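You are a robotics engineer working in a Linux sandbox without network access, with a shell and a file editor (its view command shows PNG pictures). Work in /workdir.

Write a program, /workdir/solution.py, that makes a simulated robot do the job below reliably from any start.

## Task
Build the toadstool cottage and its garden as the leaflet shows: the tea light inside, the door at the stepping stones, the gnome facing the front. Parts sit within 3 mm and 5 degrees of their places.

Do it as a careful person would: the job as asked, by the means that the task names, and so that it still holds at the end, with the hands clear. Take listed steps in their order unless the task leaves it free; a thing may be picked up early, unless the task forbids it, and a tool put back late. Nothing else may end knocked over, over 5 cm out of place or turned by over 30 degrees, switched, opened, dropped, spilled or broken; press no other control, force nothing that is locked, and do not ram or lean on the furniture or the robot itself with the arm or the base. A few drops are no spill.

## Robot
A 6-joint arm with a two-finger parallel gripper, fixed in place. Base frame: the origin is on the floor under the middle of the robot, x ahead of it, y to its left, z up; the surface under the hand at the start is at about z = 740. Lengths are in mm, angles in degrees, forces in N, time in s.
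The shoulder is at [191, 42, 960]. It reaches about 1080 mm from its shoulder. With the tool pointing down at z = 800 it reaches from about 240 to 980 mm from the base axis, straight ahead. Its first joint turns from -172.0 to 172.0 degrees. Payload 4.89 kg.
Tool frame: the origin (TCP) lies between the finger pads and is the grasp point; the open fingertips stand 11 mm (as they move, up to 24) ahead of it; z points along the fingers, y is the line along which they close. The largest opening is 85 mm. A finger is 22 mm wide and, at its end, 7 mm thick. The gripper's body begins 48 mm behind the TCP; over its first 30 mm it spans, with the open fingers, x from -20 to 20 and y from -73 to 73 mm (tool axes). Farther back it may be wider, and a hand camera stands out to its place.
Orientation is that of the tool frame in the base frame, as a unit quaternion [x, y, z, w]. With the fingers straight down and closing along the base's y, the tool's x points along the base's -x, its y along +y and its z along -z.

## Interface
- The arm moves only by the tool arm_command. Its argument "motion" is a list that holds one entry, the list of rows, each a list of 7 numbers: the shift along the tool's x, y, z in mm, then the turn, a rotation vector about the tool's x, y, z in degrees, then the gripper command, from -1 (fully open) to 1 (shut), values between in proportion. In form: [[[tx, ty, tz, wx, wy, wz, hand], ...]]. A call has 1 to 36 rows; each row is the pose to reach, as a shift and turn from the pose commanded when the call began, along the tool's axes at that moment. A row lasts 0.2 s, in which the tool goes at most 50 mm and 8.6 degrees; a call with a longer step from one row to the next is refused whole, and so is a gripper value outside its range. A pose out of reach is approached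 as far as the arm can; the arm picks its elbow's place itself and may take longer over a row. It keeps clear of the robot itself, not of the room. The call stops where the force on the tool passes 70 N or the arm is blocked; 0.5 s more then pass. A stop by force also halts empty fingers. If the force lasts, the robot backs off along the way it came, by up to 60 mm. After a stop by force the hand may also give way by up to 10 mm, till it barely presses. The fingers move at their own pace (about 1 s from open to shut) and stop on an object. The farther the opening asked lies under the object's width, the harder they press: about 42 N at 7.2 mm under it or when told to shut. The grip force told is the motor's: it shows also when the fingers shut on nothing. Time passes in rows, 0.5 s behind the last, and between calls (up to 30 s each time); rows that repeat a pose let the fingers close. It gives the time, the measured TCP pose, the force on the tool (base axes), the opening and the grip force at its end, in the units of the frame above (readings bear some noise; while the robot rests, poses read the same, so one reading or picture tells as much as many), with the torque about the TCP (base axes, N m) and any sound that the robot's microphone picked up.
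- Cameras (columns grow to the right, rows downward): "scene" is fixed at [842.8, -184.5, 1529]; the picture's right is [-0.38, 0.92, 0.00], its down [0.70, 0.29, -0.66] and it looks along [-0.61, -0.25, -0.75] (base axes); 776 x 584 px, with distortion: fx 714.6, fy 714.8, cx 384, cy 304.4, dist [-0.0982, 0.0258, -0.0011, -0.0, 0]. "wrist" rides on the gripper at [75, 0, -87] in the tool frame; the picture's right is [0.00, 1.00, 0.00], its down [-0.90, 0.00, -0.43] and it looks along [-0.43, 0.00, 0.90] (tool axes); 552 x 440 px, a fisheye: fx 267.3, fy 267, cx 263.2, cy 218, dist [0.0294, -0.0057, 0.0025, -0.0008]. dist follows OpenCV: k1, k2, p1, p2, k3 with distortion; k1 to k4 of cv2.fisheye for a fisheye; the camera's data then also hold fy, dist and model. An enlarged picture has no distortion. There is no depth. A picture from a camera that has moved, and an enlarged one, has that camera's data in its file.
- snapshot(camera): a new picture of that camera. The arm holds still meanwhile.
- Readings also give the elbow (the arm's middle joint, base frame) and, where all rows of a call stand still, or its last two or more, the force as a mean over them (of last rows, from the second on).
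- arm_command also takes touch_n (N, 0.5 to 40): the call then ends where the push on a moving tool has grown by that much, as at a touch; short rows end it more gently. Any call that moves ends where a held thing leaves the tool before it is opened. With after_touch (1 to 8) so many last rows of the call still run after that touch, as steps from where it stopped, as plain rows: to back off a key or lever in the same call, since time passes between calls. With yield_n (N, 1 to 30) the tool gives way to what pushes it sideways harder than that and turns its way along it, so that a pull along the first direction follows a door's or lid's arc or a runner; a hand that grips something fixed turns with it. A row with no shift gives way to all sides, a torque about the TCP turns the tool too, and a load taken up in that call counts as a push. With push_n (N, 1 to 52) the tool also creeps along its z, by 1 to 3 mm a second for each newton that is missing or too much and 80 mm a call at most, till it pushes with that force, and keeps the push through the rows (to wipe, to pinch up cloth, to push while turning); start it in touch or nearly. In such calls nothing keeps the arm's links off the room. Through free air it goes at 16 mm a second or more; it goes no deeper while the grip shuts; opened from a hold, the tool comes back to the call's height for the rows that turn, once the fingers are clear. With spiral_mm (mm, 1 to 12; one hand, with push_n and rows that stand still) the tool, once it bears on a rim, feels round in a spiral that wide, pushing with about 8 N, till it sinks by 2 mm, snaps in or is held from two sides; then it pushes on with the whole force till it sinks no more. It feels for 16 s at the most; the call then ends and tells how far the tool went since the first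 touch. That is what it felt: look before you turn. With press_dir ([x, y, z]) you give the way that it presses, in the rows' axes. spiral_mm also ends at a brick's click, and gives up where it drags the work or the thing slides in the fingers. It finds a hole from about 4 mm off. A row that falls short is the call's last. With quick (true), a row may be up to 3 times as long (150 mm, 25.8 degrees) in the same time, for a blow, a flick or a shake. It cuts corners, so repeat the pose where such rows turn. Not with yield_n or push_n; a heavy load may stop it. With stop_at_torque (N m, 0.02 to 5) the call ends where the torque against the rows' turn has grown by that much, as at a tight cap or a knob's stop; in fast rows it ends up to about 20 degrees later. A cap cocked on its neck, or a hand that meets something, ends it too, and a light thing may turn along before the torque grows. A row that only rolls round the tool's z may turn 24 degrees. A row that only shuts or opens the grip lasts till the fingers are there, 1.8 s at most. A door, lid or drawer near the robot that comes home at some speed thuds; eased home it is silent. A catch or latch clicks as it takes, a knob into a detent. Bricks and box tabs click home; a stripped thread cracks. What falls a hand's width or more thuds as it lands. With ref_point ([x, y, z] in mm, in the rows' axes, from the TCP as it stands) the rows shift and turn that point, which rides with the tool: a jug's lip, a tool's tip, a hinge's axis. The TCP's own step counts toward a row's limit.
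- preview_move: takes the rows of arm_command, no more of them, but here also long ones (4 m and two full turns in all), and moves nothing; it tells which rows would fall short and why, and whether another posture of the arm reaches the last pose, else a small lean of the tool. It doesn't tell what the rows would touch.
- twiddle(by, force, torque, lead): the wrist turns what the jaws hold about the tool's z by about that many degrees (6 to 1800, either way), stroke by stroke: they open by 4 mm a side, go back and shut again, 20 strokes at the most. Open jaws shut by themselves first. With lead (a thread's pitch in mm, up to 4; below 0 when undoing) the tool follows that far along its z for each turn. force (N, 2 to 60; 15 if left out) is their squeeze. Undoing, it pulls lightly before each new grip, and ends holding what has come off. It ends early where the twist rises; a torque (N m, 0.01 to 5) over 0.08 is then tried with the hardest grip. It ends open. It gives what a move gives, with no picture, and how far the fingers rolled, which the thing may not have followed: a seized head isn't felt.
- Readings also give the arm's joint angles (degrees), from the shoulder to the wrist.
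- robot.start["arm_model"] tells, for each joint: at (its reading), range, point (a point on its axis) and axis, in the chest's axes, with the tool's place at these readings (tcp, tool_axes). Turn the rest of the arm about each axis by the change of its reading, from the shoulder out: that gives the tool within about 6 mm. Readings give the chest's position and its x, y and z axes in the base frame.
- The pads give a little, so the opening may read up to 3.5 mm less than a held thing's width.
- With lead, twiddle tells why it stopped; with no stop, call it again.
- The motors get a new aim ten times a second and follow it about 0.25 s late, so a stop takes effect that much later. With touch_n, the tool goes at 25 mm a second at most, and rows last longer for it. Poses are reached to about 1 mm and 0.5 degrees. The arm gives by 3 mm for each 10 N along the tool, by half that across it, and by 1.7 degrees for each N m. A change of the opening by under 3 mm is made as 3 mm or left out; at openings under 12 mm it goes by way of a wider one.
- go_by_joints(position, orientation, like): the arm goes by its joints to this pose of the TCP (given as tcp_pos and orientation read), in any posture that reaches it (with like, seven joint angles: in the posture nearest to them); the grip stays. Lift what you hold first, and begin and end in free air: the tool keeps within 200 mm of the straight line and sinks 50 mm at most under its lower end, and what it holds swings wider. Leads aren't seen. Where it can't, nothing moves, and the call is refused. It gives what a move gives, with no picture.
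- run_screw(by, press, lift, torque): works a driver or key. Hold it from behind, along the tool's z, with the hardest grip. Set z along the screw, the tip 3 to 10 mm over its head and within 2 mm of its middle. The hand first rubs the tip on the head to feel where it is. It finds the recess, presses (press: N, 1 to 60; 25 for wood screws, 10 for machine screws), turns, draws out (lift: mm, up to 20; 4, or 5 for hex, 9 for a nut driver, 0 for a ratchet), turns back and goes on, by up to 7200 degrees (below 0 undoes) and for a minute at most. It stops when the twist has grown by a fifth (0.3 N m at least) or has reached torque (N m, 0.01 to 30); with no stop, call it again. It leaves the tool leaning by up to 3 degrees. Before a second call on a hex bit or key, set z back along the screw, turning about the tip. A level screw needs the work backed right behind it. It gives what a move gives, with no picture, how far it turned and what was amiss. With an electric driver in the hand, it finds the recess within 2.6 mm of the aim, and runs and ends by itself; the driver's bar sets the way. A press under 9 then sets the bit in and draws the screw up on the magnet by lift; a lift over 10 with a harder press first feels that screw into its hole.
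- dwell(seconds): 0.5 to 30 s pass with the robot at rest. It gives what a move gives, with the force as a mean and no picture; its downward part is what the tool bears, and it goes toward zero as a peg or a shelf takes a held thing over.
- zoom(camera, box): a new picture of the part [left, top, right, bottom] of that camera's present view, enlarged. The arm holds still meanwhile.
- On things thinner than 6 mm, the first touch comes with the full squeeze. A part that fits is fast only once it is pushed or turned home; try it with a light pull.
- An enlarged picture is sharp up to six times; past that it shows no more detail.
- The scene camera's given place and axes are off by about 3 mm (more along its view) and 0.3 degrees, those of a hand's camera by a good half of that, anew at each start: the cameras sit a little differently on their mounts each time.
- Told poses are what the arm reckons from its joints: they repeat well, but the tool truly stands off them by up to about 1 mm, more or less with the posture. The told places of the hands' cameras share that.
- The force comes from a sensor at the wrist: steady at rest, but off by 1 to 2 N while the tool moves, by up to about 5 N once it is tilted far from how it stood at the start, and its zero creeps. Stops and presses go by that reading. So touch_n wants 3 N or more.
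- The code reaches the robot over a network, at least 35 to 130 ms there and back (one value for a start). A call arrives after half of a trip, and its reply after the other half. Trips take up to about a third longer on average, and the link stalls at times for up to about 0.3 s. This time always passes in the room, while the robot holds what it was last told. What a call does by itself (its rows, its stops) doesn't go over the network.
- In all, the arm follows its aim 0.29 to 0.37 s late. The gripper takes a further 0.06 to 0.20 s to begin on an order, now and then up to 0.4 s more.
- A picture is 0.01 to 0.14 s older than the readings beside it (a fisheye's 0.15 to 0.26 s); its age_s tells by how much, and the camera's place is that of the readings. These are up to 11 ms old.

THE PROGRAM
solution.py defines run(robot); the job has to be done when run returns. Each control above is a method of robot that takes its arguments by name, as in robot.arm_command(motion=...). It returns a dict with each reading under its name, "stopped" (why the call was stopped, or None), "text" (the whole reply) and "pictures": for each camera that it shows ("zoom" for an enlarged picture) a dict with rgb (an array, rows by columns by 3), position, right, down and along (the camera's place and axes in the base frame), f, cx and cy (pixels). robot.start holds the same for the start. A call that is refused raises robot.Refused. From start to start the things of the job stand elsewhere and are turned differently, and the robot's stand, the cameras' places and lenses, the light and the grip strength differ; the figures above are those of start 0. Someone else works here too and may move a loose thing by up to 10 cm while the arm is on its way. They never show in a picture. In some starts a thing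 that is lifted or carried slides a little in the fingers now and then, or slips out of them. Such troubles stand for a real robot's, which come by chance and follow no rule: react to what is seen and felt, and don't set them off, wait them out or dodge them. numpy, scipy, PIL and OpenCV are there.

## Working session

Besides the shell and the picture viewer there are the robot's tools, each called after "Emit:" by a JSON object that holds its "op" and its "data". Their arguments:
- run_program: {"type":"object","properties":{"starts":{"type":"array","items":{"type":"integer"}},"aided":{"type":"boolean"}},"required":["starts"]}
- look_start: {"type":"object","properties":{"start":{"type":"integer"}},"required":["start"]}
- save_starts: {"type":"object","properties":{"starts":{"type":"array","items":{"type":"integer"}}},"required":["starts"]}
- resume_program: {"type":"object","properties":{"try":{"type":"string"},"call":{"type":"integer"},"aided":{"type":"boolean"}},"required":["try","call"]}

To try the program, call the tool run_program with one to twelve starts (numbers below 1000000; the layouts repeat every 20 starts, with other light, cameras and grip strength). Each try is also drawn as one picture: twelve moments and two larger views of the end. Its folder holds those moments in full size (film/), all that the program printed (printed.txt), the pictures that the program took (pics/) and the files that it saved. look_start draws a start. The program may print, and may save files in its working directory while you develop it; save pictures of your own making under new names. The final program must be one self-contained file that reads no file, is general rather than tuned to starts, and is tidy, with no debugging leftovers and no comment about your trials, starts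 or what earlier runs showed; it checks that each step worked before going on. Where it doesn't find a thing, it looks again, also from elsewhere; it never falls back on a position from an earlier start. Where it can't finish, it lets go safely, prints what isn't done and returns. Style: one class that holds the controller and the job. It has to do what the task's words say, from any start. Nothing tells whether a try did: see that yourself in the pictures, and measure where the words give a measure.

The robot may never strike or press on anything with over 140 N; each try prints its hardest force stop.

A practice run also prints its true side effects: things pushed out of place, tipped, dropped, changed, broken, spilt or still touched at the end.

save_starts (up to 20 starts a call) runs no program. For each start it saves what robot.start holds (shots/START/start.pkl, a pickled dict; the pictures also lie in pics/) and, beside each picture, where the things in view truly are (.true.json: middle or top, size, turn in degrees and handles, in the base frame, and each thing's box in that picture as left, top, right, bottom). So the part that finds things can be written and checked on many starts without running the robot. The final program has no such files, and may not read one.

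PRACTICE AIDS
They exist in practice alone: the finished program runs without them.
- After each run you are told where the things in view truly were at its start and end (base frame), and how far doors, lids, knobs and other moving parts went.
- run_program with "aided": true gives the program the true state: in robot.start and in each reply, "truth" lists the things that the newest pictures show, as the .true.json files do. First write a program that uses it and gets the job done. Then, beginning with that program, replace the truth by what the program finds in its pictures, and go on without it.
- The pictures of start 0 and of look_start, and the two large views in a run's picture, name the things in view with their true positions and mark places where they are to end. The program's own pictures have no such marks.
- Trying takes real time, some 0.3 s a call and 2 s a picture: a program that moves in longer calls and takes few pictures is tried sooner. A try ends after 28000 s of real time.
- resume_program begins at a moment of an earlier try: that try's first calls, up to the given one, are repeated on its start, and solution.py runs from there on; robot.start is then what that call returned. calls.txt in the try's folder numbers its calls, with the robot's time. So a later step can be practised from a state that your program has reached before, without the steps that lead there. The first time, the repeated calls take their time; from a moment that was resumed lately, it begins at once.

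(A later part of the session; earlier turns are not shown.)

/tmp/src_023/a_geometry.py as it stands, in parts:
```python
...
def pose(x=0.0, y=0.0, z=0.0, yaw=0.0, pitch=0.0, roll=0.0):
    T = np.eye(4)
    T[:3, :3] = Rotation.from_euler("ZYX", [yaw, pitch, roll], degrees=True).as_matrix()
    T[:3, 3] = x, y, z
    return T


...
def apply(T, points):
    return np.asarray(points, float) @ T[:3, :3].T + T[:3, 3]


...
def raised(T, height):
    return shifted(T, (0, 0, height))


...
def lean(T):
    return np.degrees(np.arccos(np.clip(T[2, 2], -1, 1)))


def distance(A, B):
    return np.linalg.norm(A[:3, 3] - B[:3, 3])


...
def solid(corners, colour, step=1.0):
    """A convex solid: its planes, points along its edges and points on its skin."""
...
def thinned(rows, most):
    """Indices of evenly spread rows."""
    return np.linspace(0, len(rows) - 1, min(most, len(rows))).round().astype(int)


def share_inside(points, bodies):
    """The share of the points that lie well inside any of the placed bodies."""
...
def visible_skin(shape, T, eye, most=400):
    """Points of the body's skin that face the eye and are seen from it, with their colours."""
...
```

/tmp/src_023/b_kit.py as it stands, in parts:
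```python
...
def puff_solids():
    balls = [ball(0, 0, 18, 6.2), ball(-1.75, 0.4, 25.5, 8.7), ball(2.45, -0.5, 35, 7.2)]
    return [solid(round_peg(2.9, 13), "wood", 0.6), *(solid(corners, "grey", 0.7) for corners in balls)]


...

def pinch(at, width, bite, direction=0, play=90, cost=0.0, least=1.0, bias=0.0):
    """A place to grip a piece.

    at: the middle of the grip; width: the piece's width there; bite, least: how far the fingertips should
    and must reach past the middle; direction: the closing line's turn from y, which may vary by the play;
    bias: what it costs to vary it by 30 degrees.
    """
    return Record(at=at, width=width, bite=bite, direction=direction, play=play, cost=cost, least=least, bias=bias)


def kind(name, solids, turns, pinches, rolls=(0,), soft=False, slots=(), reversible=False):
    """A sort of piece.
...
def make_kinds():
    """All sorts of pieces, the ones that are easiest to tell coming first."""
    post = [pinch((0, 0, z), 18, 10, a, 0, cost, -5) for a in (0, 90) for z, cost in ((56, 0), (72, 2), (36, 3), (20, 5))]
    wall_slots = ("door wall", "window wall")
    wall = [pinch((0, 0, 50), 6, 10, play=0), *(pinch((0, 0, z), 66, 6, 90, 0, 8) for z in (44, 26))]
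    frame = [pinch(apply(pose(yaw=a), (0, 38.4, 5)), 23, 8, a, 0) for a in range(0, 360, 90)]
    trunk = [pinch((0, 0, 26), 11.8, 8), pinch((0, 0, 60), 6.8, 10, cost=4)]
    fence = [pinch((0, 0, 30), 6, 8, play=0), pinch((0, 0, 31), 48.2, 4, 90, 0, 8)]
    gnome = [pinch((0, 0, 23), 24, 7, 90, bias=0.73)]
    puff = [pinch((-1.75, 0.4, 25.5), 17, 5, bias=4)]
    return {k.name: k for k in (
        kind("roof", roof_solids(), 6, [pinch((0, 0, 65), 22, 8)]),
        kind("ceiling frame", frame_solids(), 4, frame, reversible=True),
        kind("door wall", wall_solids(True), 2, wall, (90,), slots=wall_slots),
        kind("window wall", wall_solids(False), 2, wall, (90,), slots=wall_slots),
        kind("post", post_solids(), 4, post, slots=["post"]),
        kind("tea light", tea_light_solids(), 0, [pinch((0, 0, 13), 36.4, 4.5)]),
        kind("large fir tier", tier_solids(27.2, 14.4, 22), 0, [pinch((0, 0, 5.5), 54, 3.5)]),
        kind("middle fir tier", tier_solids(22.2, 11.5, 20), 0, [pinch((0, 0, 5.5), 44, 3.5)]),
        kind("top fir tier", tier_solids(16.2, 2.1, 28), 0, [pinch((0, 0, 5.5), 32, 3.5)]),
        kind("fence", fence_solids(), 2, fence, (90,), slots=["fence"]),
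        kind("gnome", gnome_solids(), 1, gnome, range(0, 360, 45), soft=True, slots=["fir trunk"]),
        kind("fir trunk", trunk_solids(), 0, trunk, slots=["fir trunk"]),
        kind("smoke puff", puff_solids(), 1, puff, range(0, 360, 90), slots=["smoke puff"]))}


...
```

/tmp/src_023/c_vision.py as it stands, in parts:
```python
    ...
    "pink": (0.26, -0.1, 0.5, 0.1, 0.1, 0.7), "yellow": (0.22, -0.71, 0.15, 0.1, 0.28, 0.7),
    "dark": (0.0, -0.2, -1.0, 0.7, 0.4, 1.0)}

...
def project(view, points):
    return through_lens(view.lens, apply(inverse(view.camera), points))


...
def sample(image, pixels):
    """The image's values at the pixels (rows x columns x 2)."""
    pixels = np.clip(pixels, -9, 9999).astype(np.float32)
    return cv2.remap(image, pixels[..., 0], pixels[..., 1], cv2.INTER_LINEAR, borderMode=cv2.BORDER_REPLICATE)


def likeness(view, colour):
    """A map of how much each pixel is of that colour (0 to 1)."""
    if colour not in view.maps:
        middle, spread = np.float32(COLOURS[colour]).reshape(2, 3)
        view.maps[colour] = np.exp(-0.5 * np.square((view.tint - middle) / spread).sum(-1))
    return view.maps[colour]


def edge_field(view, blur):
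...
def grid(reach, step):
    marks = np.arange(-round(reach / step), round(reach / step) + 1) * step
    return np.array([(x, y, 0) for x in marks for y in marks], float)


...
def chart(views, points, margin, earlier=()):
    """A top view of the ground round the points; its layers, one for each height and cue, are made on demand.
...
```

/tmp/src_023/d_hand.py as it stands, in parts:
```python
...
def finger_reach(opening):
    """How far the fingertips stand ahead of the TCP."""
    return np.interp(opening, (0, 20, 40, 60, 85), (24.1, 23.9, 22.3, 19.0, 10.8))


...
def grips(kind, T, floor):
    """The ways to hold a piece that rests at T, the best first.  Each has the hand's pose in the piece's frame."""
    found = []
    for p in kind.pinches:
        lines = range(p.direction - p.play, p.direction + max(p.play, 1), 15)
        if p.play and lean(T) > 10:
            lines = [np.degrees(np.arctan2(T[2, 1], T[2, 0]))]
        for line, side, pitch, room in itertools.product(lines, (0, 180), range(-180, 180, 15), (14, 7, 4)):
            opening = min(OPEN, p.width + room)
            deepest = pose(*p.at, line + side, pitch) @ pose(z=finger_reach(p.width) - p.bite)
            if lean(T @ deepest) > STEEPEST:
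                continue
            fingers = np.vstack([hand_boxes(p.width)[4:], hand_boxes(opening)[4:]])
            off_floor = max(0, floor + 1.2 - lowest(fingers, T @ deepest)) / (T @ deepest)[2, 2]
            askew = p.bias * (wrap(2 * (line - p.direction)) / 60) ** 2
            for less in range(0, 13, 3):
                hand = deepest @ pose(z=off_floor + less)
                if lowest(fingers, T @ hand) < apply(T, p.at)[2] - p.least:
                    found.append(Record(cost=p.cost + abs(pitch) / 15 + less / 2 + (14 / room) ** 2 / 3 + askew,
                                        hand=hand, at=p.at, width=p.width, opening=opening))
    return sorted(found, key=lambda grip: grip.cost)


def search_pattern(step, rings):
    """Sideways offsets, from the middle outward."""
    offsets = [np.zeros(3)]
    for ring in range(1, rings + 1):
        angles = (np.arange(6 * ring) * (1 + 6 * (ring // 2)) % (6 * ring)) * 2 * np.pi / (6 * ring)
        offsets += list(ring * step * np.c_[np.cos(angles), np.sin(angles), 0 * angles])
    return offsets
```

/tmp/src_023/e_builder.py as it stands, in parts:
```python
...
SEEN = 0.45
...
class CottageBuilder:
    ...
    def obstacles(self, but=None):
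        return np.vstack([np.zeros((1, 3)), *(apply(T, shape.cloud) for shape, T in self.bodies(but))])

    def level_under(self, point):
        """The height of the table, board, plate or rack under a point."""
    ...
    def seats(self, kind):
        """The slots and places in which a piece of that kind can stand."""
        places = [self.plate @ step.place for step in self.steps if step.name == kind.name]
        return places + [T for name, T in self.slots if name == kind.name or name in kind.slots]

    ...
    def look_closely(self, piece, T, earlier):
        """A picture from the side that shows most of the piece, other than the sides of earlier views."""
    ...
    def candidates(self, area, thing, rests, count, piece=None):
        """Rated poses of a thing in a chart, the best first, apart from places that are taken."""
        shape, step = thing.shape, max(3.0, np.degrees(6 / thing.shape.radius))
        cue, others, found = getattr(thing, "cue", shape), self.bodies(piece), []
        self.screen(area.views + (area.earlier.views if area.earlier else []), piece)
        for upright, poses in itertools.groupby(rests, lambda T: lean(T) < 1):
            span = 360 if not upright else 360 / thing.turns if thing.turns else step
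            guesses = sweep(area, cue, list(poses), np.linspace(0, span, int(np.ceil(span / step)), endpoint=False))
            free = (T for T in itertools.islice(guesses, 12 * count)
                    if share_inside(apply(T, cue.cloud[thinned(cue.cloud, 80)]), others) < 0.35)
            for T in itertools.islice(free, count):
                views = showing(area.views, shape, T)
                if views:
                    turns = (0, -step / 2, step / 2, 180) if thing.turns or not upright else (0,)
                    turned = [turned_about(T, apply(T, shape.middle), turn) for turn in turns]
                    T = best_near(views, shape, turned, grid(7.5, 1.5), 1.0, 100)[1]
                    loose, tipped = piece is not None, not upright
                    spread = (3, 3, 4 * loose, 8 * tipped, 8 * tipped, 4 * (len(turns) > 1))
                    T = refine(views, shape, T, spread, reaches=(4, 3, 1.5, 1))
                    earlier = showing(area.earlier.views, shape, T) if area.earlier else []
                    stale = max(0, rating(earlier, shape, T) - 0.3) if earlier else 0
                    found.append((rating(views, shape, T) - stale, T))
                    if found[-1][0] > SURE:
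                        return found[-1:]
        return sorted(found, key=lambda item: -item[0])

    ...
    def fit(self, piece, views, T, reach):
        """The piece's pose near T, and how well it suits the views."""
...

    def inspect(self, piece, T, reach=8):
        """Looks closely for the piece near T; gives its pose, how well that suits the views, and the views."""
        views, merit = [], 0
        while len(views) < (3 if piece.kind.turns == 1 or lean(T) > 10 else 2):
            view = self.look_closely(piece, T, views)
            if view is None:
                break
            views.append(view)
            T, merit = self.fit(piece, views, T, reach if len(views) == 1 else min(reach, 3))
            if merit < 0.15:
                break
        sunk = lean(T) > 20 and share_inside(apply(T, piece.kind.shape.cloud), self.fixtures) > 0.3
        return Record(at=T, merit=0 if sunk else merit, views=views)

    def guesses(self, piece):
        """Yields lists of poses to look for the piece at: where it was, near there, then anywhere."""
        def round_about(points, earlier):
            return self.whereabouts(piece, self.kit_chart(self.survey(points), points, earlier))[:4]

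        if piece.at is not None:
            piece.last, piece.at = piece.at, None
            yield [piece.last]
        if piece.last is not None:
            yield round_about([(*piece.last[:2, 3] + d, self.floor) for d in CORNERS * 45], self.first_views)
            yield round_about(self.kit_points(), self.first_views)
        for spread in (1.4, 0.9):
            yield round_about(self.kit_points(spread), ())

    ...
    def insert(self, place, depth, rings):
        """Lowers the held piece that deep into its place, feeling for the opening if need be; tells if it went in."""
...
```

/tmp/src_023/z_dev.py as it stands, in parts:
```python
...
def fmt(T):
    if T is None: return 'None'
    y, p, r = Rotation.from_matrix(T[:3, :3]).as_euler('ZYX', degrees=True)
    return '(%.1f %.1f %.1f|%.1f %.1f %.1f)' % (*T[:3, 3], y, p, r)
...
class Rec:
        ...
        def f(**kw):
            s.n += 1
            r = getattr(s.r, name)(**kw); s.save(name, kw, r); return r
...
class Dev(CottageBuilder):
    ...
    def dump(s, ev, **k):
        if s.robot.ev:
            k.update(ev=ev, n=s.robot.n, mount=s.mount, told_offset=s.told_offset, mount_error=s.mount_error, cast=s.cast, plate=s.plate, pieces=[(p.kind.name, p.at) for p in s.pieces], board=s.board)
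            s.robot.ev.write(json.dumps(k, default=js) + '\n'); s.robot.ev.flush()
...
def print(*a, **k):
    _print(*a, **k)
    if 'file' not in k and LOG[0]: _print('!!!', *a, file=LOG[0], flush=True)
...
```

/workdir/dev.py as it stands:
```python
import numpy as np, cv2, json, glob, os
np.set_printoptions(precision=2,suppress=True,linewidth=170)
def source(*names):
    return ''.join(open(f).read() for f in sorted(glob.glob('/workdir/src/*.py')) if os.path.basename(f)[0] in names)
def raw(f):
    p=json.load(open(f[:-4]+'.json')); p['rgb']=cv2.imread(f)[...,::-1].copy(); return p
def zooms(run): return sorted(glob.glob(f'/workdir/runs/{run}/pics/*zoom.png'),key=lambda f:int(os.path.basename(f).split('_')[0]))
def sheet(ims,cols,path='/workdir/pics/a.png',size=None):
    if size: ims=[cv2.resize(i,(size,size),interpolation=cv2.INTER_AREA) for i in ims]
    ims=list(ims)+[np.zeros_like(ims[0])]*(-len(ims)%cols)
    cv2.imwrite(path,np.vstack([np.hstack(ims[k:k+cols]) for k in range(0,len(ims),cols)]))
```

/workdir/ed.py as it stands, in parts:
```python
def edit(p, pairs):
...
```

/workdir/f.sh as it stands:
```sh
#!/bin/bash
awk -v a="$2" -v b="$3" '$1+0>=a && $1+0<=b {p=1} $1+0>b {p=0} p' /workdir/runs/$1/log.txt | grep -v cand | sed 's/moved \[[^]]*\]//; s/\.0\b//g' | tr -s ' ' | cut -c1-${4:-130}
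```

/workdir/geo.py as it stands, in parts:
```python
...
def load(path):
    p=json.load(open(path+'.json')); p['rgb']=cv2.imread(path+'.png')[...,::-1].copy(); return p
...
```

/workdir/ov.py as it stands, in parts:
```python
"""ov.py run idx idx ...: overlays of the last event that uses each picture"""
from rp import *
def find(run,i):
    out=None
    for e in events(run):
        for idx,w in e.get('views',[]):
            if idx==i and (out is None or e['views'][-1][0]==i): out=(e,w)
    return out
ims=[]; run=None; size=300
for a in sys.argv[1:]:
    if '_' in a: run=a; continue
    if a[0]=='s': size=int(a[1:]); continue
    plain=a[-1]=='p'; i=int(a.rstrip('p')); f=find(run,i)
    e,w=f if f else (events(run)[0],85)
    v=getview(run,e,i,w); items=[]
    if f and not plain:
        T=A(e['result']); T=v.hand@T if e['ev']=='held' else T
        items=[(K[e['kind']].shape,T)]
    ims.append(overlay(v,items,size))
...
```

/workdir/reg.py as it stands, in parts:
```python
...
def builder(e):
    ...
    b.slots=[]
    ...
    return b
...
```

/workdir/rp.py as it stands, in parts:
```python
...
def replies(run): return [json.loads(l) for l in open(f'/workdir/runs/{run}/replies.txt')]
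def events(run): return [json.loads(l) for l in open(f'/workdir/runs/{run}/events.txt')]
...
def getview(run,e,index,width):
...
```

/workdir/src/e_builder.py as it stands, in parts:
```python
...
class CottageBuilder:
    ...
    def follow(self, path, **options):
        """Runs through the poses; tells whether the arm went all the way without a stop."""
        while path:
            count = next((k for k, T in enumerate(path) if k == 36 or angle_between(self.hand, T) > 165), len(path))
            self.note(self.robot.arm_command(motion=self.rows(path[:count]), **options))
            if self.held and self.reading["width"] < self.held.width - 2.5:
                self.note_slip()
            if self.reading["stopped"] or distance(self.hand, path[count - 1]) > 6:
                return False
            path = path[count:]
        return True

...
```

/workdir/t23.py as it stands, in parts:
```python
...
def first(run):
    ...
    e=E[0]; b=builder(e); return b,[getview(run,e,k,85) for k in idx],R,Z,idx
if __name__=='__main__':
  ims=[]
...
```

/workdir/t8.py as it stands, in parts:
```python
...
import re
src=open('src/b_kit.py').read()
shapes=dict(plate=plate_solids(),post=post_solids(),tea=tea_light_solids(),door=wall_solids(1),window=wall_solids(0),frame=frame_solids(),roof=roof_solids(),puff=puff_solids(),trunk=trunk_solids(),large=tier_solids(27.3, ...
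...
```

```bash
cd /workdir && cat > t28.py <<'EOF'
from rp import *
import glob
for run in sorted(os.path.basename(r) for r in glob.glob('runs/0*_*')):
    if run[:3] not in ('016','017','018','019','020','022','023'): continue
    try: R=replies(run)
    except Exception: continue
    grip=None; nslip=0
    for i,(k,kw,r) in enumerate(R):
        if k!='arm_command': continue
        g=kw['motion'][1][6]
        if g>.99 and r['width']>4 and grip is None: grip=(i,A(r['tcp_pos']),r['width'])
        if g<.99: grip=None
        if grip and g>.99 and r['width']<min(3.9,grip[2]-2.5):
            prev=[x for x in R[:i] if x[0]=='arm_command'][-1][2]
            print(run,i,'w %.0f'%grip[2],'from',(A(prev['tcp_pos'])-grip[1]).round(),'to',(A(r['tcp_pos'])-grip[1]).round(),'t %.1f'%(r['time_s']-R[grip[0]][2]['time_s']),(r['stopped'] or '')[:30]); grip=None
EOF
python t28.py; python ov.py 024_start86 s400 136 137 138
```

```text
016_start2 415 w 6 from [-0.  0. 23.] to [  0.  -0. 109.] t 2.5 
016_start2 930 w 43 from [ 0.  0. 24.] to [ 0.  0. 32.] t 1.7 stopped in row 1: the held thi
017_start4 1198 w 12 from [-80.  -0.  95.] to [-80.  -0.  40.] t 9.4 stopped in row 2: the held thi
019_start4 484 w 12 from [ -0.   0. 134.] to [-80. -62. 134.] t 9.3 stopped in row 9: the held thi
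020_start2 835 w 7 from [-0.  0. 24.] to [  1.   1. 118.] t 4.3 stopped in row 4: the held thi
020_start2 1310 w 12 from [ 0. -0. 24.] to [ -0.   0. 134.] t 7.5 stopped in row 4: the held thi
020_start7 469 w 6 from [-0. -0. 25.] to [  0.  -0. 111.] t 4.3 stopped in row 3: the held thi
022_start43 302 w 18 from [-0.  0. 93.] to [-255. -102.   91.] t 7.3 stopped in row 10: the held th
022_start43 1246 w 6 from [-175. -148.   43.] to [-175. -148.   22.] t 12.9 stopped in row 8: the held thi
022_start52 838 w 6 from [ -0.   0. 111.] to [-54.  10. 110.] t 5.9 stopped in row 5: the held thi
023_start60 845 w 12 from [ -1.  -0. 153.] to [-175. -124.  151.] t 6.6 stopped in row 8: the held thi
023_start74 9 w 13 from [0. 0. 0.] to [  -0.    0. -161.] t 1.5 
023_start78 1055 w 6 from [-0.  1. 92.] to [-135. -180.   91.] t 7.4 stopped in row 12: the held th
```

View /workdir/pics/a.png

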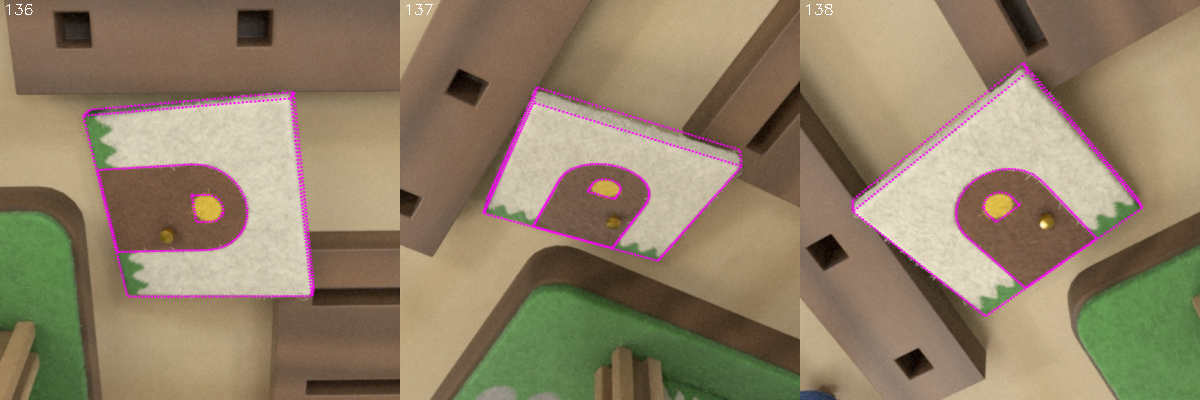

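```bash
cd /workdir
./f.sh 024_start88 119 900 120 | grep -vE "plan.*NONE|stock \[\]|BLOCKER None|fit post \[[0-9]+(, [0-9]+)?\]" | head -60
```

```text
 119 125 DROP post (423.5 -617.6 840.7|-179.9 0 -0.1)
!!! Trying again: the post slipped in the fingers.
 181 208 plan 20.3s cost 17.9 grip (38.4 0 42.2|0 60 0) 32 hand (371.5 -702.4 795.5|-179.8 60 0)
 187 230 fit post [27, 28, 29] (489.2 -524.2 749.3|179.9 0 0) 0.61 TRUE d=[-0.2 0.2 1.2] yaw 0 tilt 0
 196 247 fingers 0 0
!!! Trying again: the fingers did not close on the post.
 225 285 plan 1.6s cost 0.7 grip (0 0 69.9|180 0 0) 32 hand (410 -702.3 823.2|0.2 0 0)
 230 293 fit post [32, 33, 34] (539.3 -524.1 749.3|-179.5 0 0) 0.70 TRUE d=[-0.3 0.1 1.2] yaw 0 tilt 0
 235 305 fingers 0 18
 244 314 hover [36] 18 (0 0.1 0|0 -0 0.2) TRUE d=[ 0. -0.2 2.1] yaw 0 tilt 0
 249 324 seated tries 0 (-0.2 0.5 -1.1|0.4 0 -0.2)
 263 337 STEP post cpu 92
 276 348 plan 1.4s cost 0.6 grip (0 0 69.9|90 0 0) 32 hand (334 -702.5 823.2|-89.8 0 0)
 281 354 fit post [40, 41, 42] (589.1 -524.1 749.3|-179.8 0 0) 0.69 TRUE d=[-0.1 0.1 1.2] yaw 0 tilt 0
 288 367 fingers 0 18
 297 377 hover [44] 18 (0.2 -0 -0|0 -0.1 -0) TRUE d=[ 0.4 -0.2 2.4] yaw 0 tilt 1
 301 386 stop 4 to z 820.5 at [334.2, -702.5, 822.5] [-0.5, 0.7, 0.6] 18 
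 301 386 seated tries 0 (0 -0.2 -1|0 -0.2 -0.1)
 315 399 STEP post cpu 96
 327 411 MAKE WAY post (489.2 -524.4 749.3|-179.3 0 0)
 368 450 DRAG False [0. 0.]
 370 450 plan 5.1s cost 0.5 grip (0 0 69.9|90 0 0) 32 hand (409.8 -626.3 823.2|-89.8 0 0)
!!! Trying again: there is no room to grip the post.
 382 473 MAKE WAY post (489.1 -524.4 749.3|-179.8 0 0)
 423 509 DRAG False [0. 0.]
 425 509 plan 5.3s cost 0.5 grip (0 0 69.9|90 0 0) 32 hand (409.8 -626.3 823.2|-89.8 0 0)
!!! Trying again: there is no room to grip the post.
 436 531 MAKE WAY post (489.2 -524.2 749.3|-179.6 0 0)
 477 571 DRAG False [0. 0.]
 479 571 plan 6.4s cost 0.5 grip (0 0 69.9|90 0 0) 32 hand (409.8 -626.3 823.2|-89.8 0 0)
!!! Trying again: there is no room to grip the post.
 491 594 MAKE WAY post (489.2 -524.4 749.3|-179.9 0 0)
 532 634 DRAG False [0. 0.]
 534 634 plan 6.0s cost 0.5 grip (0 0 69.9|90 0 0) 32 hand (409.8 -626.3 823.2|-89.8 0 0)
!!! Trying again: there is no room to grip the post.
 546 656 MAKE WAY post (489.2 -524.2 749.3|-179.8 0 0)
 587 694 DRAG False [0. 0.]
 589 694 plan 5.5s cost 0.5 grip (0 0 69.9|90 0 0) 32 hand (409.8 -626.3 823.2|-89.8 0 0)
!!! Trying again: there is no room to grip the post.
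 601 716 MAKE WAY post (489.1 -524.3 749.3|-179.7 0 0)
 642 754 DRAG False [0. 0.]
 644 754 plan 5.0s cost 0.5 grip (0 0 69.9|90 0 0) 32 hand (409.8 -626.3 823.2|-89.8 0 0)
!!! Trying again: there is no room to grip the post.
 656 775 MAKE WAY post (489.3 -524.5 749.3|-179.9 0 0)
 697 810 DRAG False [0. 0.]
 699 810 plan 5.6s cost 0.5 grip (0 0 69.9|90 0 0) 32 hand (409.8 -626.3 823.2|-89.8 0 0)
!!! Trying again: there is no room to grip the post.
 711 833 MAKE WAY post (488.9 -524.2 746.3|179.6 0 0)
 754 868 plan 16.5s cost 20.9 grip (-35.8 0 40.7|180 60 0) 32 hand (524.7 -524.5 787|-0.4 60 0)
 762 868 plan 16.4s cost 22.8 grip (-35.8 0 40.7|180 60 0) 22 hand (403.2 -524.4 790|-179.9 60 0)
 767 893 fit post [118, 119, 128] (489 -524.2 749.3|-179.7 0 0) 0.65 TRUE d=[0. 0.2 1.2] yaw 0 tilt 0
 776 910 fingers 0 0
!!! Trying again: the fingers did not close on the post.
 826 956 plan 1.3s cost 0.4 grip (0 0 69.9|180 0 0) 32 hand (409.8 -626.3 823.2|-89.8 0 0)
 831 961 fit post [135, 136, 137] (423.8 -616.4 765.4|96.6 0 0) 0.72 TRUE d=[0.2 0.4 0.1] yaw 7 tilt 0
 840 977 fingers 0 18
 845 982 DROP post (423 -616.1 793.2|96.6 0 0)
 852 989 SLID [138, 139] (-0.1 -0 -28.4|0 0 0)
 852 989 hover [139] 18 (-0 -2 0|0 0 -1.6) TRUE d=[0.7 0.4 1.5] yaw 1 tilt 2
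 853 989 plate (371.5 -663.6 765.3|0.3 0 0)
```

```bash
cd /workdir && ./f.sh 024_start88 119 190 120; grep -A8 "DROP post" runs/024_start88/log.txt | grep cand | head -4 | cut -c1-150; python ov.py 024_start88 s300 21p 22p 23p 24p 25 26 27 28
```

```text
 119 125 DROP post (423.5 -617.6 840.7|-179.9 0 -0.1)
!!! Trying again: the post slipped in the fingers.
 149 167 fit post [23] (427.7 -623.4 746.3|76.6 0 0) 0.60 TRUE d=[-3.7 5.4 19.2] yaw 7 tilt 0
 155 173 fit post [23, 24] (424.1 -621.4 746.3|71 0 0) 0.54 TRUE d=[-0.1 3.4 19.2] yaw 7 tilt 0
 161 181 fit post [25] (484.1 -529.8 761.3|89.5 0 0) 0.44 TRUE d=[ 4.9 5.8 -10.8] yaw 0 tilt 0
 167 187 fit post [25, 26] (489.1 -524.1 749.3|89.7 0 0) 0.65 TRUE d=[-0.1 0.1 1.2] yaw 0 tilt 0
 167 187 plan 11.6s NONE
 173 203 fit post [27] (485.3 -529 761.3|-174.9 0 0) 0.50 TRUE d=[ 3.7 5. -10.8] yaw 0 tilt 0
 179 208 fit post [27, 28] (489.2 -524.2 746.3|179.7 0 0) 0.63 TRUE d=[-0.2 0.2 4.2] yaw 0 tilt 0
 181 208 plan 20.3s cost 17.9 grip (38.4 0 42.2|0 60 0) 32 hand (371.5 -702.4 795.5|-179.8 60 0)
 187 230 fit post [27, 28, 29] (489.2 -524.2 749.3|179.9 0 0) 0.61 TRUE d=[-0.2 0.2 1.2] yaw 0 tilt 0
 143   144   cand post 3.0s 0.50(425.5 -620.7 747.3|74.9 0.0 0.0) 0.30(527.1 -548.6 749.8|-172.5 0.0 0.0)
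 143   144   cand post 8.4s 0.49(425.6 -620.5 741.7|74.9 0.0 0.0) 0.43(499.6 -656.9 773.2|19.8 80.9 108.8)
 143   144   cand post 9.2s 0.49(426.9 -617.4 828.3|90.9 9.5 -178.8) 0.43(479.6 -537.5 762.2|85.4 8.4 -3.5)
```

View /workdir/pics/a.png

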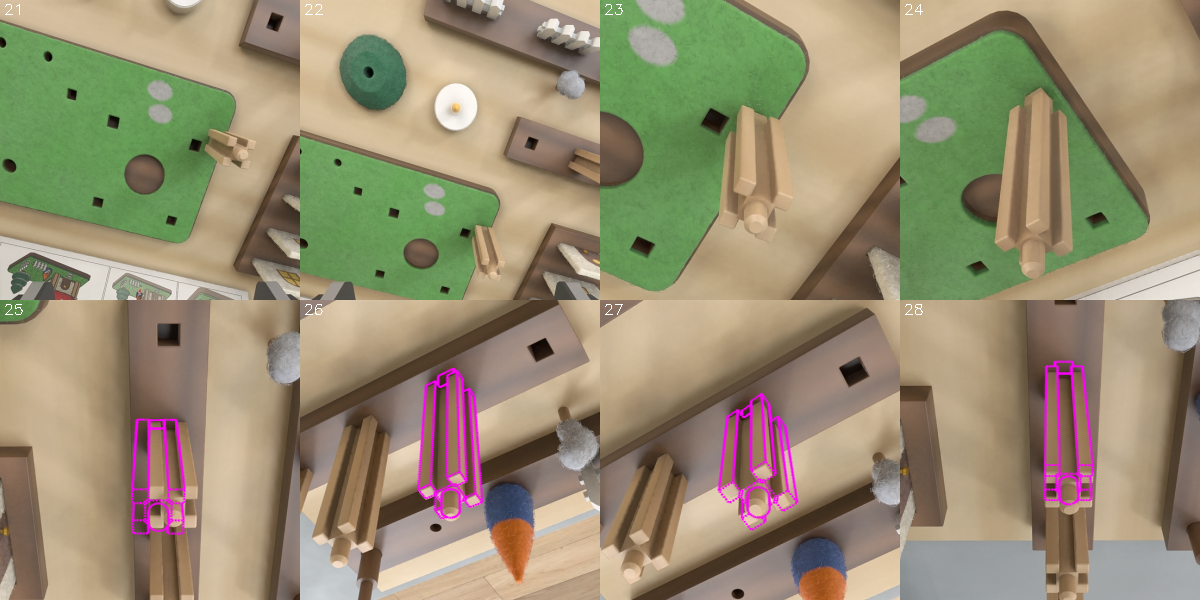

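```bash
cd /workdir && cat rp.py | head -50; python - <<'EOF'
import sys; sys.path.insert(0,'/workdir')
from rp import *
R=replies('024_start90'); t=[r.get('truth') for n,k,r in R if n=='zoom'][145]; print([x for x in t if 'frame' in x['name']])
EOF
```

```text
from dev import *
exec(source('a','b','c','d'))
import sys,re
def replies(run): return [json.loads(l) for l in open(f'/workdir/runs/{run}/replies.txt')]
def events(run): return [json.loads(l) for l in open(f'/workdir/runs/{run}/events.txt')]
K=make_kinds(); A=np.array
def fmt(T):
    import warnings; warnings.filterwarnings('ignore','Gimbal')
    y, p, r = Rotation.from_matrix(T[:3, :3]).as_euler('ZYX', degrees=True)
    return '(%.1f %.1f %.1f|%.1f %.1f %.1f)' % (*T[:3, 3], y, p, r)
def vec(T): return np.r_[T[:3,3],Rotation.from_matrix(T[:3,:3]).as_rotvec(degrees=True)]
_Z={}
def getview(run,e,index,width):
    if run not in _Z: _Z[run]=zooms(run)
    p=raw(_Z[run][index]); told=shifted(camera_pose(p),-A(e['told_offset']))
    v=make_view(p,told@A(e['mount_error']),e['cast']); v.hand=told@inverse(A(e['mount'])); v.index=index; v.width=width
    v.fingers=body([solid(box(*b),'dark',12) for b in hand_boxes(width)[1:]]); v.others=[(v.fingers,v.hand)]
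    return v
def overlay(view,items,size=400,gamma=.75):
    zoom=size/view.rgb.shape[0]
    im=(255*(view.rgb/255)**gamma).astype(np.uint8)[...,::-1].copy()
    im=cv2.resize(im,(size,size),interpolation=cv2.INTER_AREA)
    for (sh,T),c in zip(items,((255,0,255),(255,255,0),(0,255,255))):
        for p in trace(view,sh,T,3000).pixels: cv2.circle(im,(int(round(((p[0]+.5)*zoom-.5)*8)),int(round(((p[1]+.5)*zoom-.5)*8))),4,c,-1,cv2.LINE_AA,3)
    cv2.putText(im,str(getattr(view,'index','')),(3,14),0,.5,(255,255,255),1)
    return im
[{'name': 'square ceiling frame', 'centre': [247.0, -613.0, 844.0], 'size': [100.0, 100.0, 10.0], 'yaw': 178.0, 'tilt': 10, 'foot_top_z': [830.0, 858.0]}]
```

```bash
cd /workdir && cat > t29.py <<'EOF'
from t23 import *
import glob
def tex(v):
    g=v.channels[...,0]; hp=np.abs(g-cv2.GaussianBlur(g,(0,0),2.0))/v.level
    return cv2.medianBlur(np.uint8(np.clip(hp*12000,0,255)),11).astype(np.float32)
for run in sorted(os.path.basename(r) for r in glob.glob('runs/02[0-4]_*')):
    try: b,F,R,Z,idx=first(run)
    except Exception: continue
    E=[e for e in events(run) if e['ev']=='fit' and e['kind']=='smoke puff' and len(e['views'])==3 and e['merit']>.54]
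    if not E: continue
    out=[]
    for e in (E[0],E[-1]):
        for i,w in e['views']:
            v=getview(run,e,i,w); t=tex(v); P,C=visible_skin(K['smoke puff'].shape,A(e['result']),v.camera[:3,3]); px=project(v,apply(A(e['result']),P[C=='grey']))
            s=sample(t,px[:,None]); out.append('%3.0f/%2.0f'%(np.percentile(s,30),np.percentile(t,15)))
    T=A(E[0]['result']); m=apply(T,K['smoke puff'].shape.middle); P=[project(v,m[None])[0] for v in F]; v=F[int(np.argmin([np.abs(p-276).max() for p in P]))]
    t=tex(v); P,C=visible_skin(K['smoke puff'].shape,T,v.camera[:3,3]); s=sample(t,project(v,apply(T,P[C=='grey']))[:,None]); g=likeness(v,'grey')>.5
    print(run[4:],*out,'wide %.0f/%.0f'%(np.percentile(s,30),np.percentile(t,15)),'table',np.percentile(t[g],[50,80]) if g.sum()>5000 else '')
EOF
python t29.py
```

```text
start1  56/ 8  54/ 8  60/10  58/24  48/ 9  47/14 wide 60/10 table [11. 20.]
start10  65/14  76/15  79/14  66/29  55/13  57/18 wide 80/16 table [ 27. 114.]
start2  72/ 5  64/ 6  59/ 7  69/25  73/ 7  59/ 7 wide 83/8 table [ 9. 18.]
start5  62/10  67/10  60/14  55/25  60/ 9  49/10 wide 83/9 table [ 9. 15.]
start6  54/ 9  72/ 8  43/10  63/19  71/22  52/16 wide 55/12 table [23. 66.]
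start8  54/19  53/13  60/26  54/19  53/13  60/26 wide 36/14 table [113. 243.]
start43  78/10  89/ 9  74/10  62/14  73/15  61/12 wide 100/8 table [ 9. 16.]
start44  70/13  78/12  63/14  60/22  65/22  56/17 wide 78/15 table [16. 25.]
start47  52/12  52/14  57/13  49/19  42/13  51/23 wide 48/15 table [ 73. 172.]
start49  62/12  69/11  59/15  57/23  63/21  53/20 wide 78/15 table [17. 26.]
start51  59/21  63/19  65/17  62/36  67/19  57/22 wide 80/21 table [23. 34.]
start52  53/15  44/18  50/17  63/33  53/21  48/23 wide 63/16 table [17. 24.]
start59  77/15  90/13  72/17  81/24  71/26  63/23 wide 110/17 table [20. 33.]
start60  72/ 8  83/ 7  62/ 8  64/25  53/ 8  57/12 wide 102/7 table [ 8. 14.]
start73  61/19  62/18  68/16  70/35  74/17  61/20 wide 81/21 table [23. 32.]
start74  63/22  63/22  52/19  63/22  63/22  52/19 wide 31/16 table 
start75  69/15  71/14  62/17  58/25  59/23  51/23 wide 64/14 table [15. 21.]
start76  67/11  74/11 105/12  65/20  78/20  56/17 wide 72/12 table [12. 18.]
start77  71/11  60/ 9  61/ 9  61/24  52/ 9  52/13 wide 79/11 table [21. 98.]
start78  64/20  73/17  69/16  70/36  61/20  59/23 wide 102/17 table [19. 25.]
start81  62/18  62/18  57/15  53/29  66/16  49/16 wide 60/16 table [18. 26.]
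start82  45/11  44/12  59/ 9  51/10  62/ 9  69/10 wide 64/11 table [12. 19.]
start85  73/13  78/11  70/10  70/27  58/10  58/15 wide 93/9 table [10. 17.]
start86  51/19  73/19  50/23  58/32  65/32  53/28 wide 55/21 table [38. 71.]
start88  62/11  57/ 7  66/25  62/11  57/ 7  66/25 wide 19/10 table 
```

```bash
cd /workdir && cat > /tmp/e3.py <<'EOF'
from ed import edit
edit('c_vision.py',[
('''    "dark": (0.0, -0.2, -1.0, 0.7, 0.4, 1.0)}''','''    "dark": (0.0, -0.2, -1.0, 0.7, 0.4, 1.0), "wool": (-0.02, 0.05, 0.3, 0.05, 0.07, 0.6)}'''),
('''def likeness(view, colour):
    """A map of how much each pixel is of that colour (0 to 1)."""
''','''def roughness(view):
    """A map that is low on smooth surfaces and 1 on wool."""
    bright = view.channels[..., 0]
    detail = np.abs(bright - cv2.GaussianBlur(bright, (0, 0), 2)) / view.level
    return np.float32(np.interp(cv2.medianBlur(np.uint8(np.minimum(12000 * detail, 255)), 11), (22, 45), (0.1, 1)))


def likeness(view, colour):
    """A map of how much each pixel is of that colour (0 to 1)."""
'''),
('''        view.maps[colour] = np.exp(-0.5 * np.square((view.tint - middle) / spread).sum(-1))
''','''        view.maps[colour] = np.exp(-0.5 * np.square((view.tint - middle) / spread).sum(-1))
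        if colour == "wool":
            view.maps[colour] *= roughness(view)
''')])
edit('b_kit.py' if 'def pinch' in open('src/b_kit.py').read() else 'a_geometry.py',[
('solid(corners, "grey", 0.7) for corners in balls','solid(corners, "wool", 0.7) for corners in balls')])
EOF
python /tmp/e3.py; cat > t30.py <<'EOF'
"""replay recorded inspections; t30.py pattern runs"""
from t23 import *
import glob, pickle
from multiprocessing import Pool
def cases(run):
    E=events(run); zt=[r.get('truth') for n,k,r in replies(run) if n=='zoom']; out=[]; cur=None
    if not any(zt): return out
    for e in E:
        if e['ev']!='fit': continue
        if len(e['views'])==1: cur=dict(run=run,e=e,views=e['views'],merit=e['merit'],res=e['result']); out.append(cur)
        elif cur and e['reach']>0 and e['views'][:-1]==cur['views']: cur.update(views=e['views'],merit=e['merit'],res=e['result'])
    out=[c for c in out if c['e']['reach']>0 and len(c['views'])>1]
    for c in out:
        name=c['e']['kind']; c['name']=name; k=K[name]; aim=apply(A(c['e']['start']),k.shape.middle)
        P=[(n,None if T is None else A(T)) for n,T in c['e']['pieces']]
        L=[t for i,w in c['views'] for t in zt[i] or [] if all(x in t['name'] for x in name.split()) and 'centre' in t]
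        L=[t for t in L if not any(n==name and T is not None and np.linalg.norm(apply(T,k.shape.middle)-t['centre'])<8 for n,T in P)]
        t=min(L,key=lambda t:np.linalg.norm(t['centre']-aim)) if L else None
        c['truth']=t if t and np.linalg.norm(t['centre']-aim)<60 else None
        c['old']=verdict(c,A(c['res']),c['merit'])
    return out
def verdict(c,T,m):
    t=c['truth']; k=K[c['name']]
    ok=t and np.linalg.norm(t['centre']-apply(T,k.shape.middle))<4.5 and min(abs(t['tilt']-lean(T)),abs(180-t['tilt']-lean(T)) if c['name']=='ceiling frame' else 99)<8
    return ('good' if ok else 'WRONG') if m>SEEN else ('miss' if t else 'none')
def job(c):
    b=builder(c['e']); run=c['run']; e=c['e']; piece=next((p for p in b.pieces if p.kind.name==c['name'] and p.at is None),None)
    if piece is None: return None
    for s in b.steps: s.piece=None
    V=[getview(run,e,i,w) for i,w in c['views']]
    b.look_closely=lambda p,T,earlier: V[len(earlier)] if len(earlier)<len(V) else None
    t=time.time(); s=b.inspect(piece,A(e['start'])); v=verdict(c,s.at,s.merit); tr=c['truth']
    return c['old'],v,'%s %s %s %.2f->%s %.2f %s %.0fs %s'%(run,c['name'],[i for i,w in c['views']],c['merit'],v,s.merit,fmt(s.at),time.time()-t,tr and ((tr['centre']-apply(s.at,piece.kind.shape.middle)).round(),tr['tilt']))
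if __name__=='__main__':
    if not os.path.exists('/tmp/cases.pkl'):
        pickle.dump([c for r in sorted(glob.glob('runs/02[0-9]_*')) if os.path.exists(r+'/events.txt') and os.path.getsize(r+'/events.txt') for c in cases(os.path.basename(r))],open('/tmp/cases.pkl','wb'))
    C=pickle.load(open('/tmp/cases.pkl','rb'))
    from collections import Counter
    print(Counter(c['old'] for c in C))
    C=[c for c in C if re.search(sys.argv[1],c['name']) and re.search(sys.argv[2],c['old']+' '+c['run'])]; C=C[::int(sys.argv[3]) if len(sys.argv)>3 else 1]
    N=Counter()
    with Pool(2) as P:
        for r in P.imap(job,C):
            if r:
                N[r[:2]]+=1
                if r[1]=='WRONG' or r[1]=='miss' and (r[0]=='good' or os.environ.get('V')): print(r[0],r[2].replace('.0 ',' ').replace('array',''),flush=True)
    print(N)
EOF
rm -f /tmp/cases.pkl; timeout 570 python t30.py puff 'WRONG|miss|none' 2>&1 | cut -c1-190
```

```text
Counter({'WRONG': 436, 'good': 340, 'none': 80, 'miss': 20})
WRONG 024_start82 smoke puff [264, 265, 266] 0.49->WRONG 0.45 (569.6 -628.6 754.2|-40.4 -40.8 -10.9) 3s (([-2.,  3., -3.]), 0)
Counter({('none', 'none'): 15, ('WRONG', 'WRONG'): 1, ('WRONG', 'miss'): 1, ('miss', 'miss'): 1, ('miss', 'good'): 1})
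```

```bash
cd /workdir && python - <<'EOF'
import pickle,numpy as np
from collections import Counter
C=pickle.load(open('/tmp/cases.pkl','rb'))
print(Counter((c['run'][:3],c['old'],c['truth'] is not None) for c in C))
print(Counter((c['name'],c['truth'] is not None) for c in C if c['old']=='WRONG' and c['run'][:3] in('022','024')))
EOF
```

```text
Counter({('021', 'WRONG', False): 196, ('024', 'good', True): 175, ('020', 'WRONG', False): 131, ('022', 'good', True): 116, ('024', 'WRONG', False): 73, ('021', 'good', True): 46, ('021', 'none', False): 35, ('024', 'none', False): 33, ('022', 'WRONG', False): 25, ('022', 'none', False): 12, ('024', 'miss', True): 12, ('021', 'miss', True): 8, ('024', 'WRONG', True): 8, ('020', 'good', True): 3, ('021', 'WRONG', True): 3})
Counter({('fence', False): 37, ('gnome', False): 23, ('ceiling frame', False): 14, ('window wall', False): 12, ('post', False): 12, ('window wall', True): 3, ('smoke puff', True): 2, ('post', True): 2, ('roof', True): 1})
```

```bash
cd /workdir && python - <<'EOF'
from ed import edit
edit('/workdir/t30.py',[
("""        L=[t for i,w in c['views']""","""        if not any(n==name and T is None for n,T in P):
            j=min((j for j,(n,T) in enumerate(P) if n==name),key=lambda j:np.linalg.norm(apply(P[j][1],k.shape.middle)-aim)); P[j]=(name,None); c['e']['pieces'][j][1]=None
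        L=[t for i,w in c['views']"""),
("""        t=min(L,key""","""        if name in('fence','gnome') and c['merit']>.56: L=[dict(centre=apply(A(c['res']),k.shape.middle),tilt=round(lean(A(c['res']))))]
        t=min(L,key""")])
edit('b_kit.py' if 'def pinch' in open('src/b_kit.py').read() else 'a_geometry.py',[
("def pinch(at, width, bite, direction=0, play=90, cost=0.0, least=1.0, bias=0.0):","def pinch(at, width, bite, direction=0, play=90, cost=0.0, least=1.0, bias=0.0, endwise=False):"),
("""    bias: what it costs to vary it by 30 degrees.
""","""    bias: what it costs to vary it by 30 degrees; endwise: the fingers close along z instead.
"""),
("return Record(at=at, width=width, bite=bite, direction=direction, play=play, cost=cost, least=least, bias=bias)",
 "return Record(at=at, axes=pose(*at, roll=90 * endwise), width=width, bite=bite, direction=direction, play=play,\n                  cost=cost, least=least, bias=bias)"),
("""    wall = [pinch((0, 0, 50), 6, 10, play=0), *(pinch((0, 0, z), 66, 6, 90, 0, 8) for z in (44, 26))]
""","""    wall = [pinch((0, 0, 50), 6, 10, play=0), *(pinch((0, 0, z), 66, 6, 90, 0, 8) for z in (44, 26)),
            *(pinch((x, 0, 32), 64, 6, play=0, cost=12 + abs(x) / 5, endwise=True) for x in (0, -12, 12))]
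""")])
edit('d_hand.py',[("deepest = pose(*p.at, line + side, pitch) @ pose(z=finger_reach(p.width) - p.bite)","deepest = p.axes @ pose(yaw=line + side, pitch=pitch) @ pose(z=finger_reach(p.width) - p.bite)")])
edit('e_builder.py',[
("""if share_inside(apply(T, cue.cloud[thinned(cue.cloud, 80)]), others) < 0.35)""","""if share_inside(apply(raised(T, 2), cue.cloud[thinned(cue.cloud, 80)]), others) < 0.35)"""),
(("    def inspect(self","    def guesses(self"),'''    def doubt(self, piece, T):
        """What a pose loses in merit because it lies within something else, or because nothing bears it."""
        shape = piece.kind.shape
        cloud, centre = apply(T, shape.cloud), apply(T, shape.skin[:, :3].mean(0))
        pieces = [(p.kind.shape, p.at) for p in self.pieces if p is not piece and p.at is not None]
        if share_inside(cloud, pieces) > 0.4 or lean(T) > 20 and share_inside(cloud + (0, 0, 3), self.fixtures) > 0.3:
            return 1.0
        touching = (KDTree(self.obstacles(piece)).query(cloud)[0] < 5) | (cloud[:, 2] < self.floor + 4)
        reaches = (cloud[touching] - centre) @ search_pattern(1, 2)[7:].T / 2
        return 0.15 * (reaches.max(0, initial=-99).min() < -8)

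    def other_rests(self, piece, views, T):
        """Poses near T that the close views suggest, on whatever there is to bear the piece."""
        kind, middle = piece.kind, apply(T, piece.kind.shape.middle)
        levels = {self.level_under(middle + shift) for shift in grid(30, 15)}
        area = chart(views, [middle], kind.shape.radius + 60)
        area.wanted = np.linalg.norm(area.ground - middle[:2], axis=-1) < kind.shape.radius + 20
        found = self.candidates(area, kind, [raised(U, z) for U in (np.eye(4), *kind.lying) for z in levels], 2, piece)
        if max((merit for merit, _ in found), default=0) < 0.55:
            cloud = self.obstacles(piece)
            top = cloud[np.linalg.norm(cloud[:, :2] - middle[:2], axis=1) < kind.shape.radius, 2].max(initial=self.floor)
            heights = np.arange(min(levels), top + 6, 12)
            found += self.candidates(area, kind, [raised(U, z) for U in kind.leaning for z in heights], 2, piece)
        return [U for _, U in sorted(found, key=lambda item: -item[0])[:2]]

    def inspect(self, piece, T, reach=8):
        """Looks closely for the piece near T; gives its pose, how well that suits the views, and the views."""
        views, merit = [], 0
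        while len(views) < (3 if piece.kind.turns == 1 or lean(T) > 10 else 2):
            view = self.look_closely(piece, T, views)
            if view is None:
                break
            views.append(view)
            T, merit = self.fit(piece, views, T, reach if len(views) == 1 else min(reach, 3))
            if merit < 0.15:
                break
        fits = [(T, merit)]
        seated = merit > 0.52 and any(distance(seat, T) < 3 for seat in self.seats(piece.kind))
        if reach and len(views) > 1 and 0.2 < merit < (0.62 if lean(T) < 1 else 0.7) and not seated:
            fits += [self.fit(piece, views, U, 2) for U in self.other_rests(piece, views, T)]
        sights = [Record(at=U, merit=merit - self.doubt(piece, U), views=views) for U, merit in fits]
        return max(sights, key=lambda sight: sight.merit + 0.04 * (lean(sight.at) < 1))

''')])
edit('d_hand.py',[("    return offsets\n","    return np.array(offsets)\n")])
EOF
rm -f /tmp/cases.pkl; V=1 timeout 590 python t30.py . '(WRONG|miss) 02[14]' 2>&1 | cut -c1-170
```

```text
< truncated: earlier output is in /tmp/bash_jobs.1000/aeca62768d3a/stdout >
3, 184] 0.48->WRONG 0.48 (464.6 -493.3 756.6|164.6 89 -12.9) 9s None
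WRONG 021_start0 fir trunk [194, 195, 196] 0.56->WRONG 0.59 (524.1 -570.6 748.7|-178.3 76.7 3.7) 13s None
WRONG 021_start0 fir trunk [198, 199, 200] 0.49->WRONG 0.50 (533.5 -567.5 762.2|-155.7 88.6 24.2) 12s None
WRONG 021_start0 fir trunk [201, 202] 0.50->WRONG 0.59 (530.9 -559.1 806.8|31.6 6.9 -9.3) 10s None
WRONG 021_start0 fir trunk [203, 204, 205] 0.52->WRONG 0.67 (410.3 -572.8 743.3|20.5 26.3 -4.3) 13s None
WRONG 021_start0 fir trunk [206, 207] 0.53->WRONG 0.61 (516.9 -569.1 746.8|0 0 0.0) 3s None
WRONG 021_start0 fir trunk [208, 209] 0.54->WRONG 0.62 (516.5 -569.3 746.8|0 0 0.0) 3s None
WRONG 021_start0 fence [253, 254, 255] 0.47->WRONG 0.69 (359.9 -504.4 755.5|-0.8 1.1 -0.1) 8s None
WRONG 021_start0 gnome [313, 314, 315] 0.53->WRONG 0.53 (399.4 -548.2 764.5|-110.5 13.6 94.9) 18s None
WRONG 021_start0 gnome [317, 318, 319] 0.54->WRONG 0.55 (399.3 -548.1 764.6|-110.4 14.5 95.0) 17s None
WRONG 021_start0 gnome [321, 322, 323] 0.53->WRONG 0.54 (399.1 -548.2 764.9|-110.6 14.4 94.5) 17s None
WRONG 021_start0 gnome [325, 326, 327] 0.53->WRONG 0.54 (399.4 -548.2 764.7|-110.5 14.1 94.8) 17s None
WRONG 021_start0 gnome [329, 330, 331] 0.53->WRONG 0.54 (399.4 -547.8 764.5|-110.5 14.9 94.8) 17s None
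WRONG 021_start0 gnome [333, 334, 335] 0.54->WRONG 0.54 (399.2 -548 764.8|-110.2 14.1 94.6) 17s None
WRONG 021_start0 gnome [337, 338, 339] 0.53->WRONG 0.54 (399.4 -548.2 764.6|-110.6 15 95.1) 17s None
WRONG 021_start0 gnome [341, 342, 343] 0.54->WRONG 0.54 (399 -548.3 764.5|-110.7 14 94.2) 17s None
WRONG 021_start12 fence [176, 177] 0.49->WRONG 0.50 (353.4 -446.3 750.1|-179.7 0 0.0) 6s None
WRONG 021_start12 fence [184, 185] 0.52->WRONG 0.53 (431.1 -446.5 751.5|0.3 0.1 0.3) 1s None
miss 021_start13 post [59, 60] 0.29->miss 0.44 (103.8 -433.7 762.2|-0.3 45.7 86.2) 7s (([48., 36., 26.]), 0)
WRONG 021_start13 fence [234, 235] 0.49->WRONG 0.49 (381.7 -447 750.0|0.2 0 0.0) 7s None
WRONG 021_start13 fence [277, 278] 0.49->WRONG 0.59 (363.1 -790.8 738.8|-172.8 22.5 30.5) 11s None
WRONG 021_start13 fence [279, 280] 0.47->WRONG 0.62 (363.2 -787.8 743.5|-172.5 22.8 29.2) 11s None
WRONG 021_start13 fence [320, 321] 0.55->WRONG 0.63 (399.6 -819.3 862.6|-105.7 23.2 171.5) 10s None
WRONG 021_start13 fence [356, 357] 0.48->WRONG 0.62 (389 -789.2 755.2|123.2 -50.2 -126.4) 11s None
miss 021_start4 window wall [88, 89, 90] 0.45->WRONG 0.63 (465.7 -669 817.9|-179.2 18.6 -179.8) 19s (([ 0., -0., -1.]), 18)
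WRONG 021_start4 window wall [128, 129] 0.46->WRONG 0.71 (467.2 -668.4 816.2|0.3 -18.5 178.9) 15s (([-0., -0.,  1.]), 18)
miss 021_start4 window wall [163, 164, 165] 0.37->WRONG 0.62 (467.2 -671.3 816.1|179.8 17.2 -179.6) 19s (([-1., -1.,  1.]), 18)
WRONG 021_start4 window wall [166, 167] 0.52->WRONG 0.61 (480 -672.3 752.1|176.8 6.4 0.2) 5s (([-0.,  0.,  3.]), 18)
WRONG 021_start4 fence [646, 647] 0.52->WRONG 0.63 (526.4 -803.7 740.1|88.1 -11.7 10.5) 12s None
WRONG 021_start4 fence [704, 705, 706] 0.51->WRONG 0.51 (519.9 -803.3 844.0|-71.1 6.5 10.0) 16s None
WRONG 021_start4 fence [707, 708, 709] 0.52->WRONG 0.58 (530.4 -798.3 837.0|83.2 -19.9 1.8) 15s None
WRONG 021_start4 fence [726, 727] 0.47->WRONG 0.50 (526.8 -800 742.1|90.2 0 10.2) 11s None
WRONG 021_start4 fence [730, 731] 0.55->WRONG 0.52 (530.6 -814.9 865.5|-97.4 18.3 176.1) 12s None
WRONG 021_start9 fence [274, 275] 0.47->WRONG 0.70 (526.3 -815.5 747.6|89.9 -0.3 9.8) 11s None
WRONG 021_start9 fence [277, 278] 0.50->WRONG 0.49 (490.2 -786.2 743.0|-19.4 -3.5 -30.6) 13s None
WRONG 021_start9 fence [279, 280] 0.54->WRONG 0.67 (489.8 -782.1 747.7|178.4 -2.5 29.1) 11s None
WRONG 021_start9 fence [281, 282] 0.53->WRONG 0.71 (498.1 -781.4 747.3|177.1 -3.1 27.6) 12s None
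WRONG 021_start9 fence [299, 300] 0.50->WRONG 0.54 (538.1 -788.3 821.0|62 -14.6 13.9) 12s None
miss 024_start82 smoke puff [300, 301, 302] 0.16->miss -0.00 (554.2 -617.2 750.5|-22.9 -0.3 -21.2) 0s (([-18.,  -8., -14.]), 90)
WRONG 024_start82 fence [454, 455] 0.54->WR
Still running in the background as job /tmp/bash_jobs.1000/aeca62768d3a (pid 22106).
```

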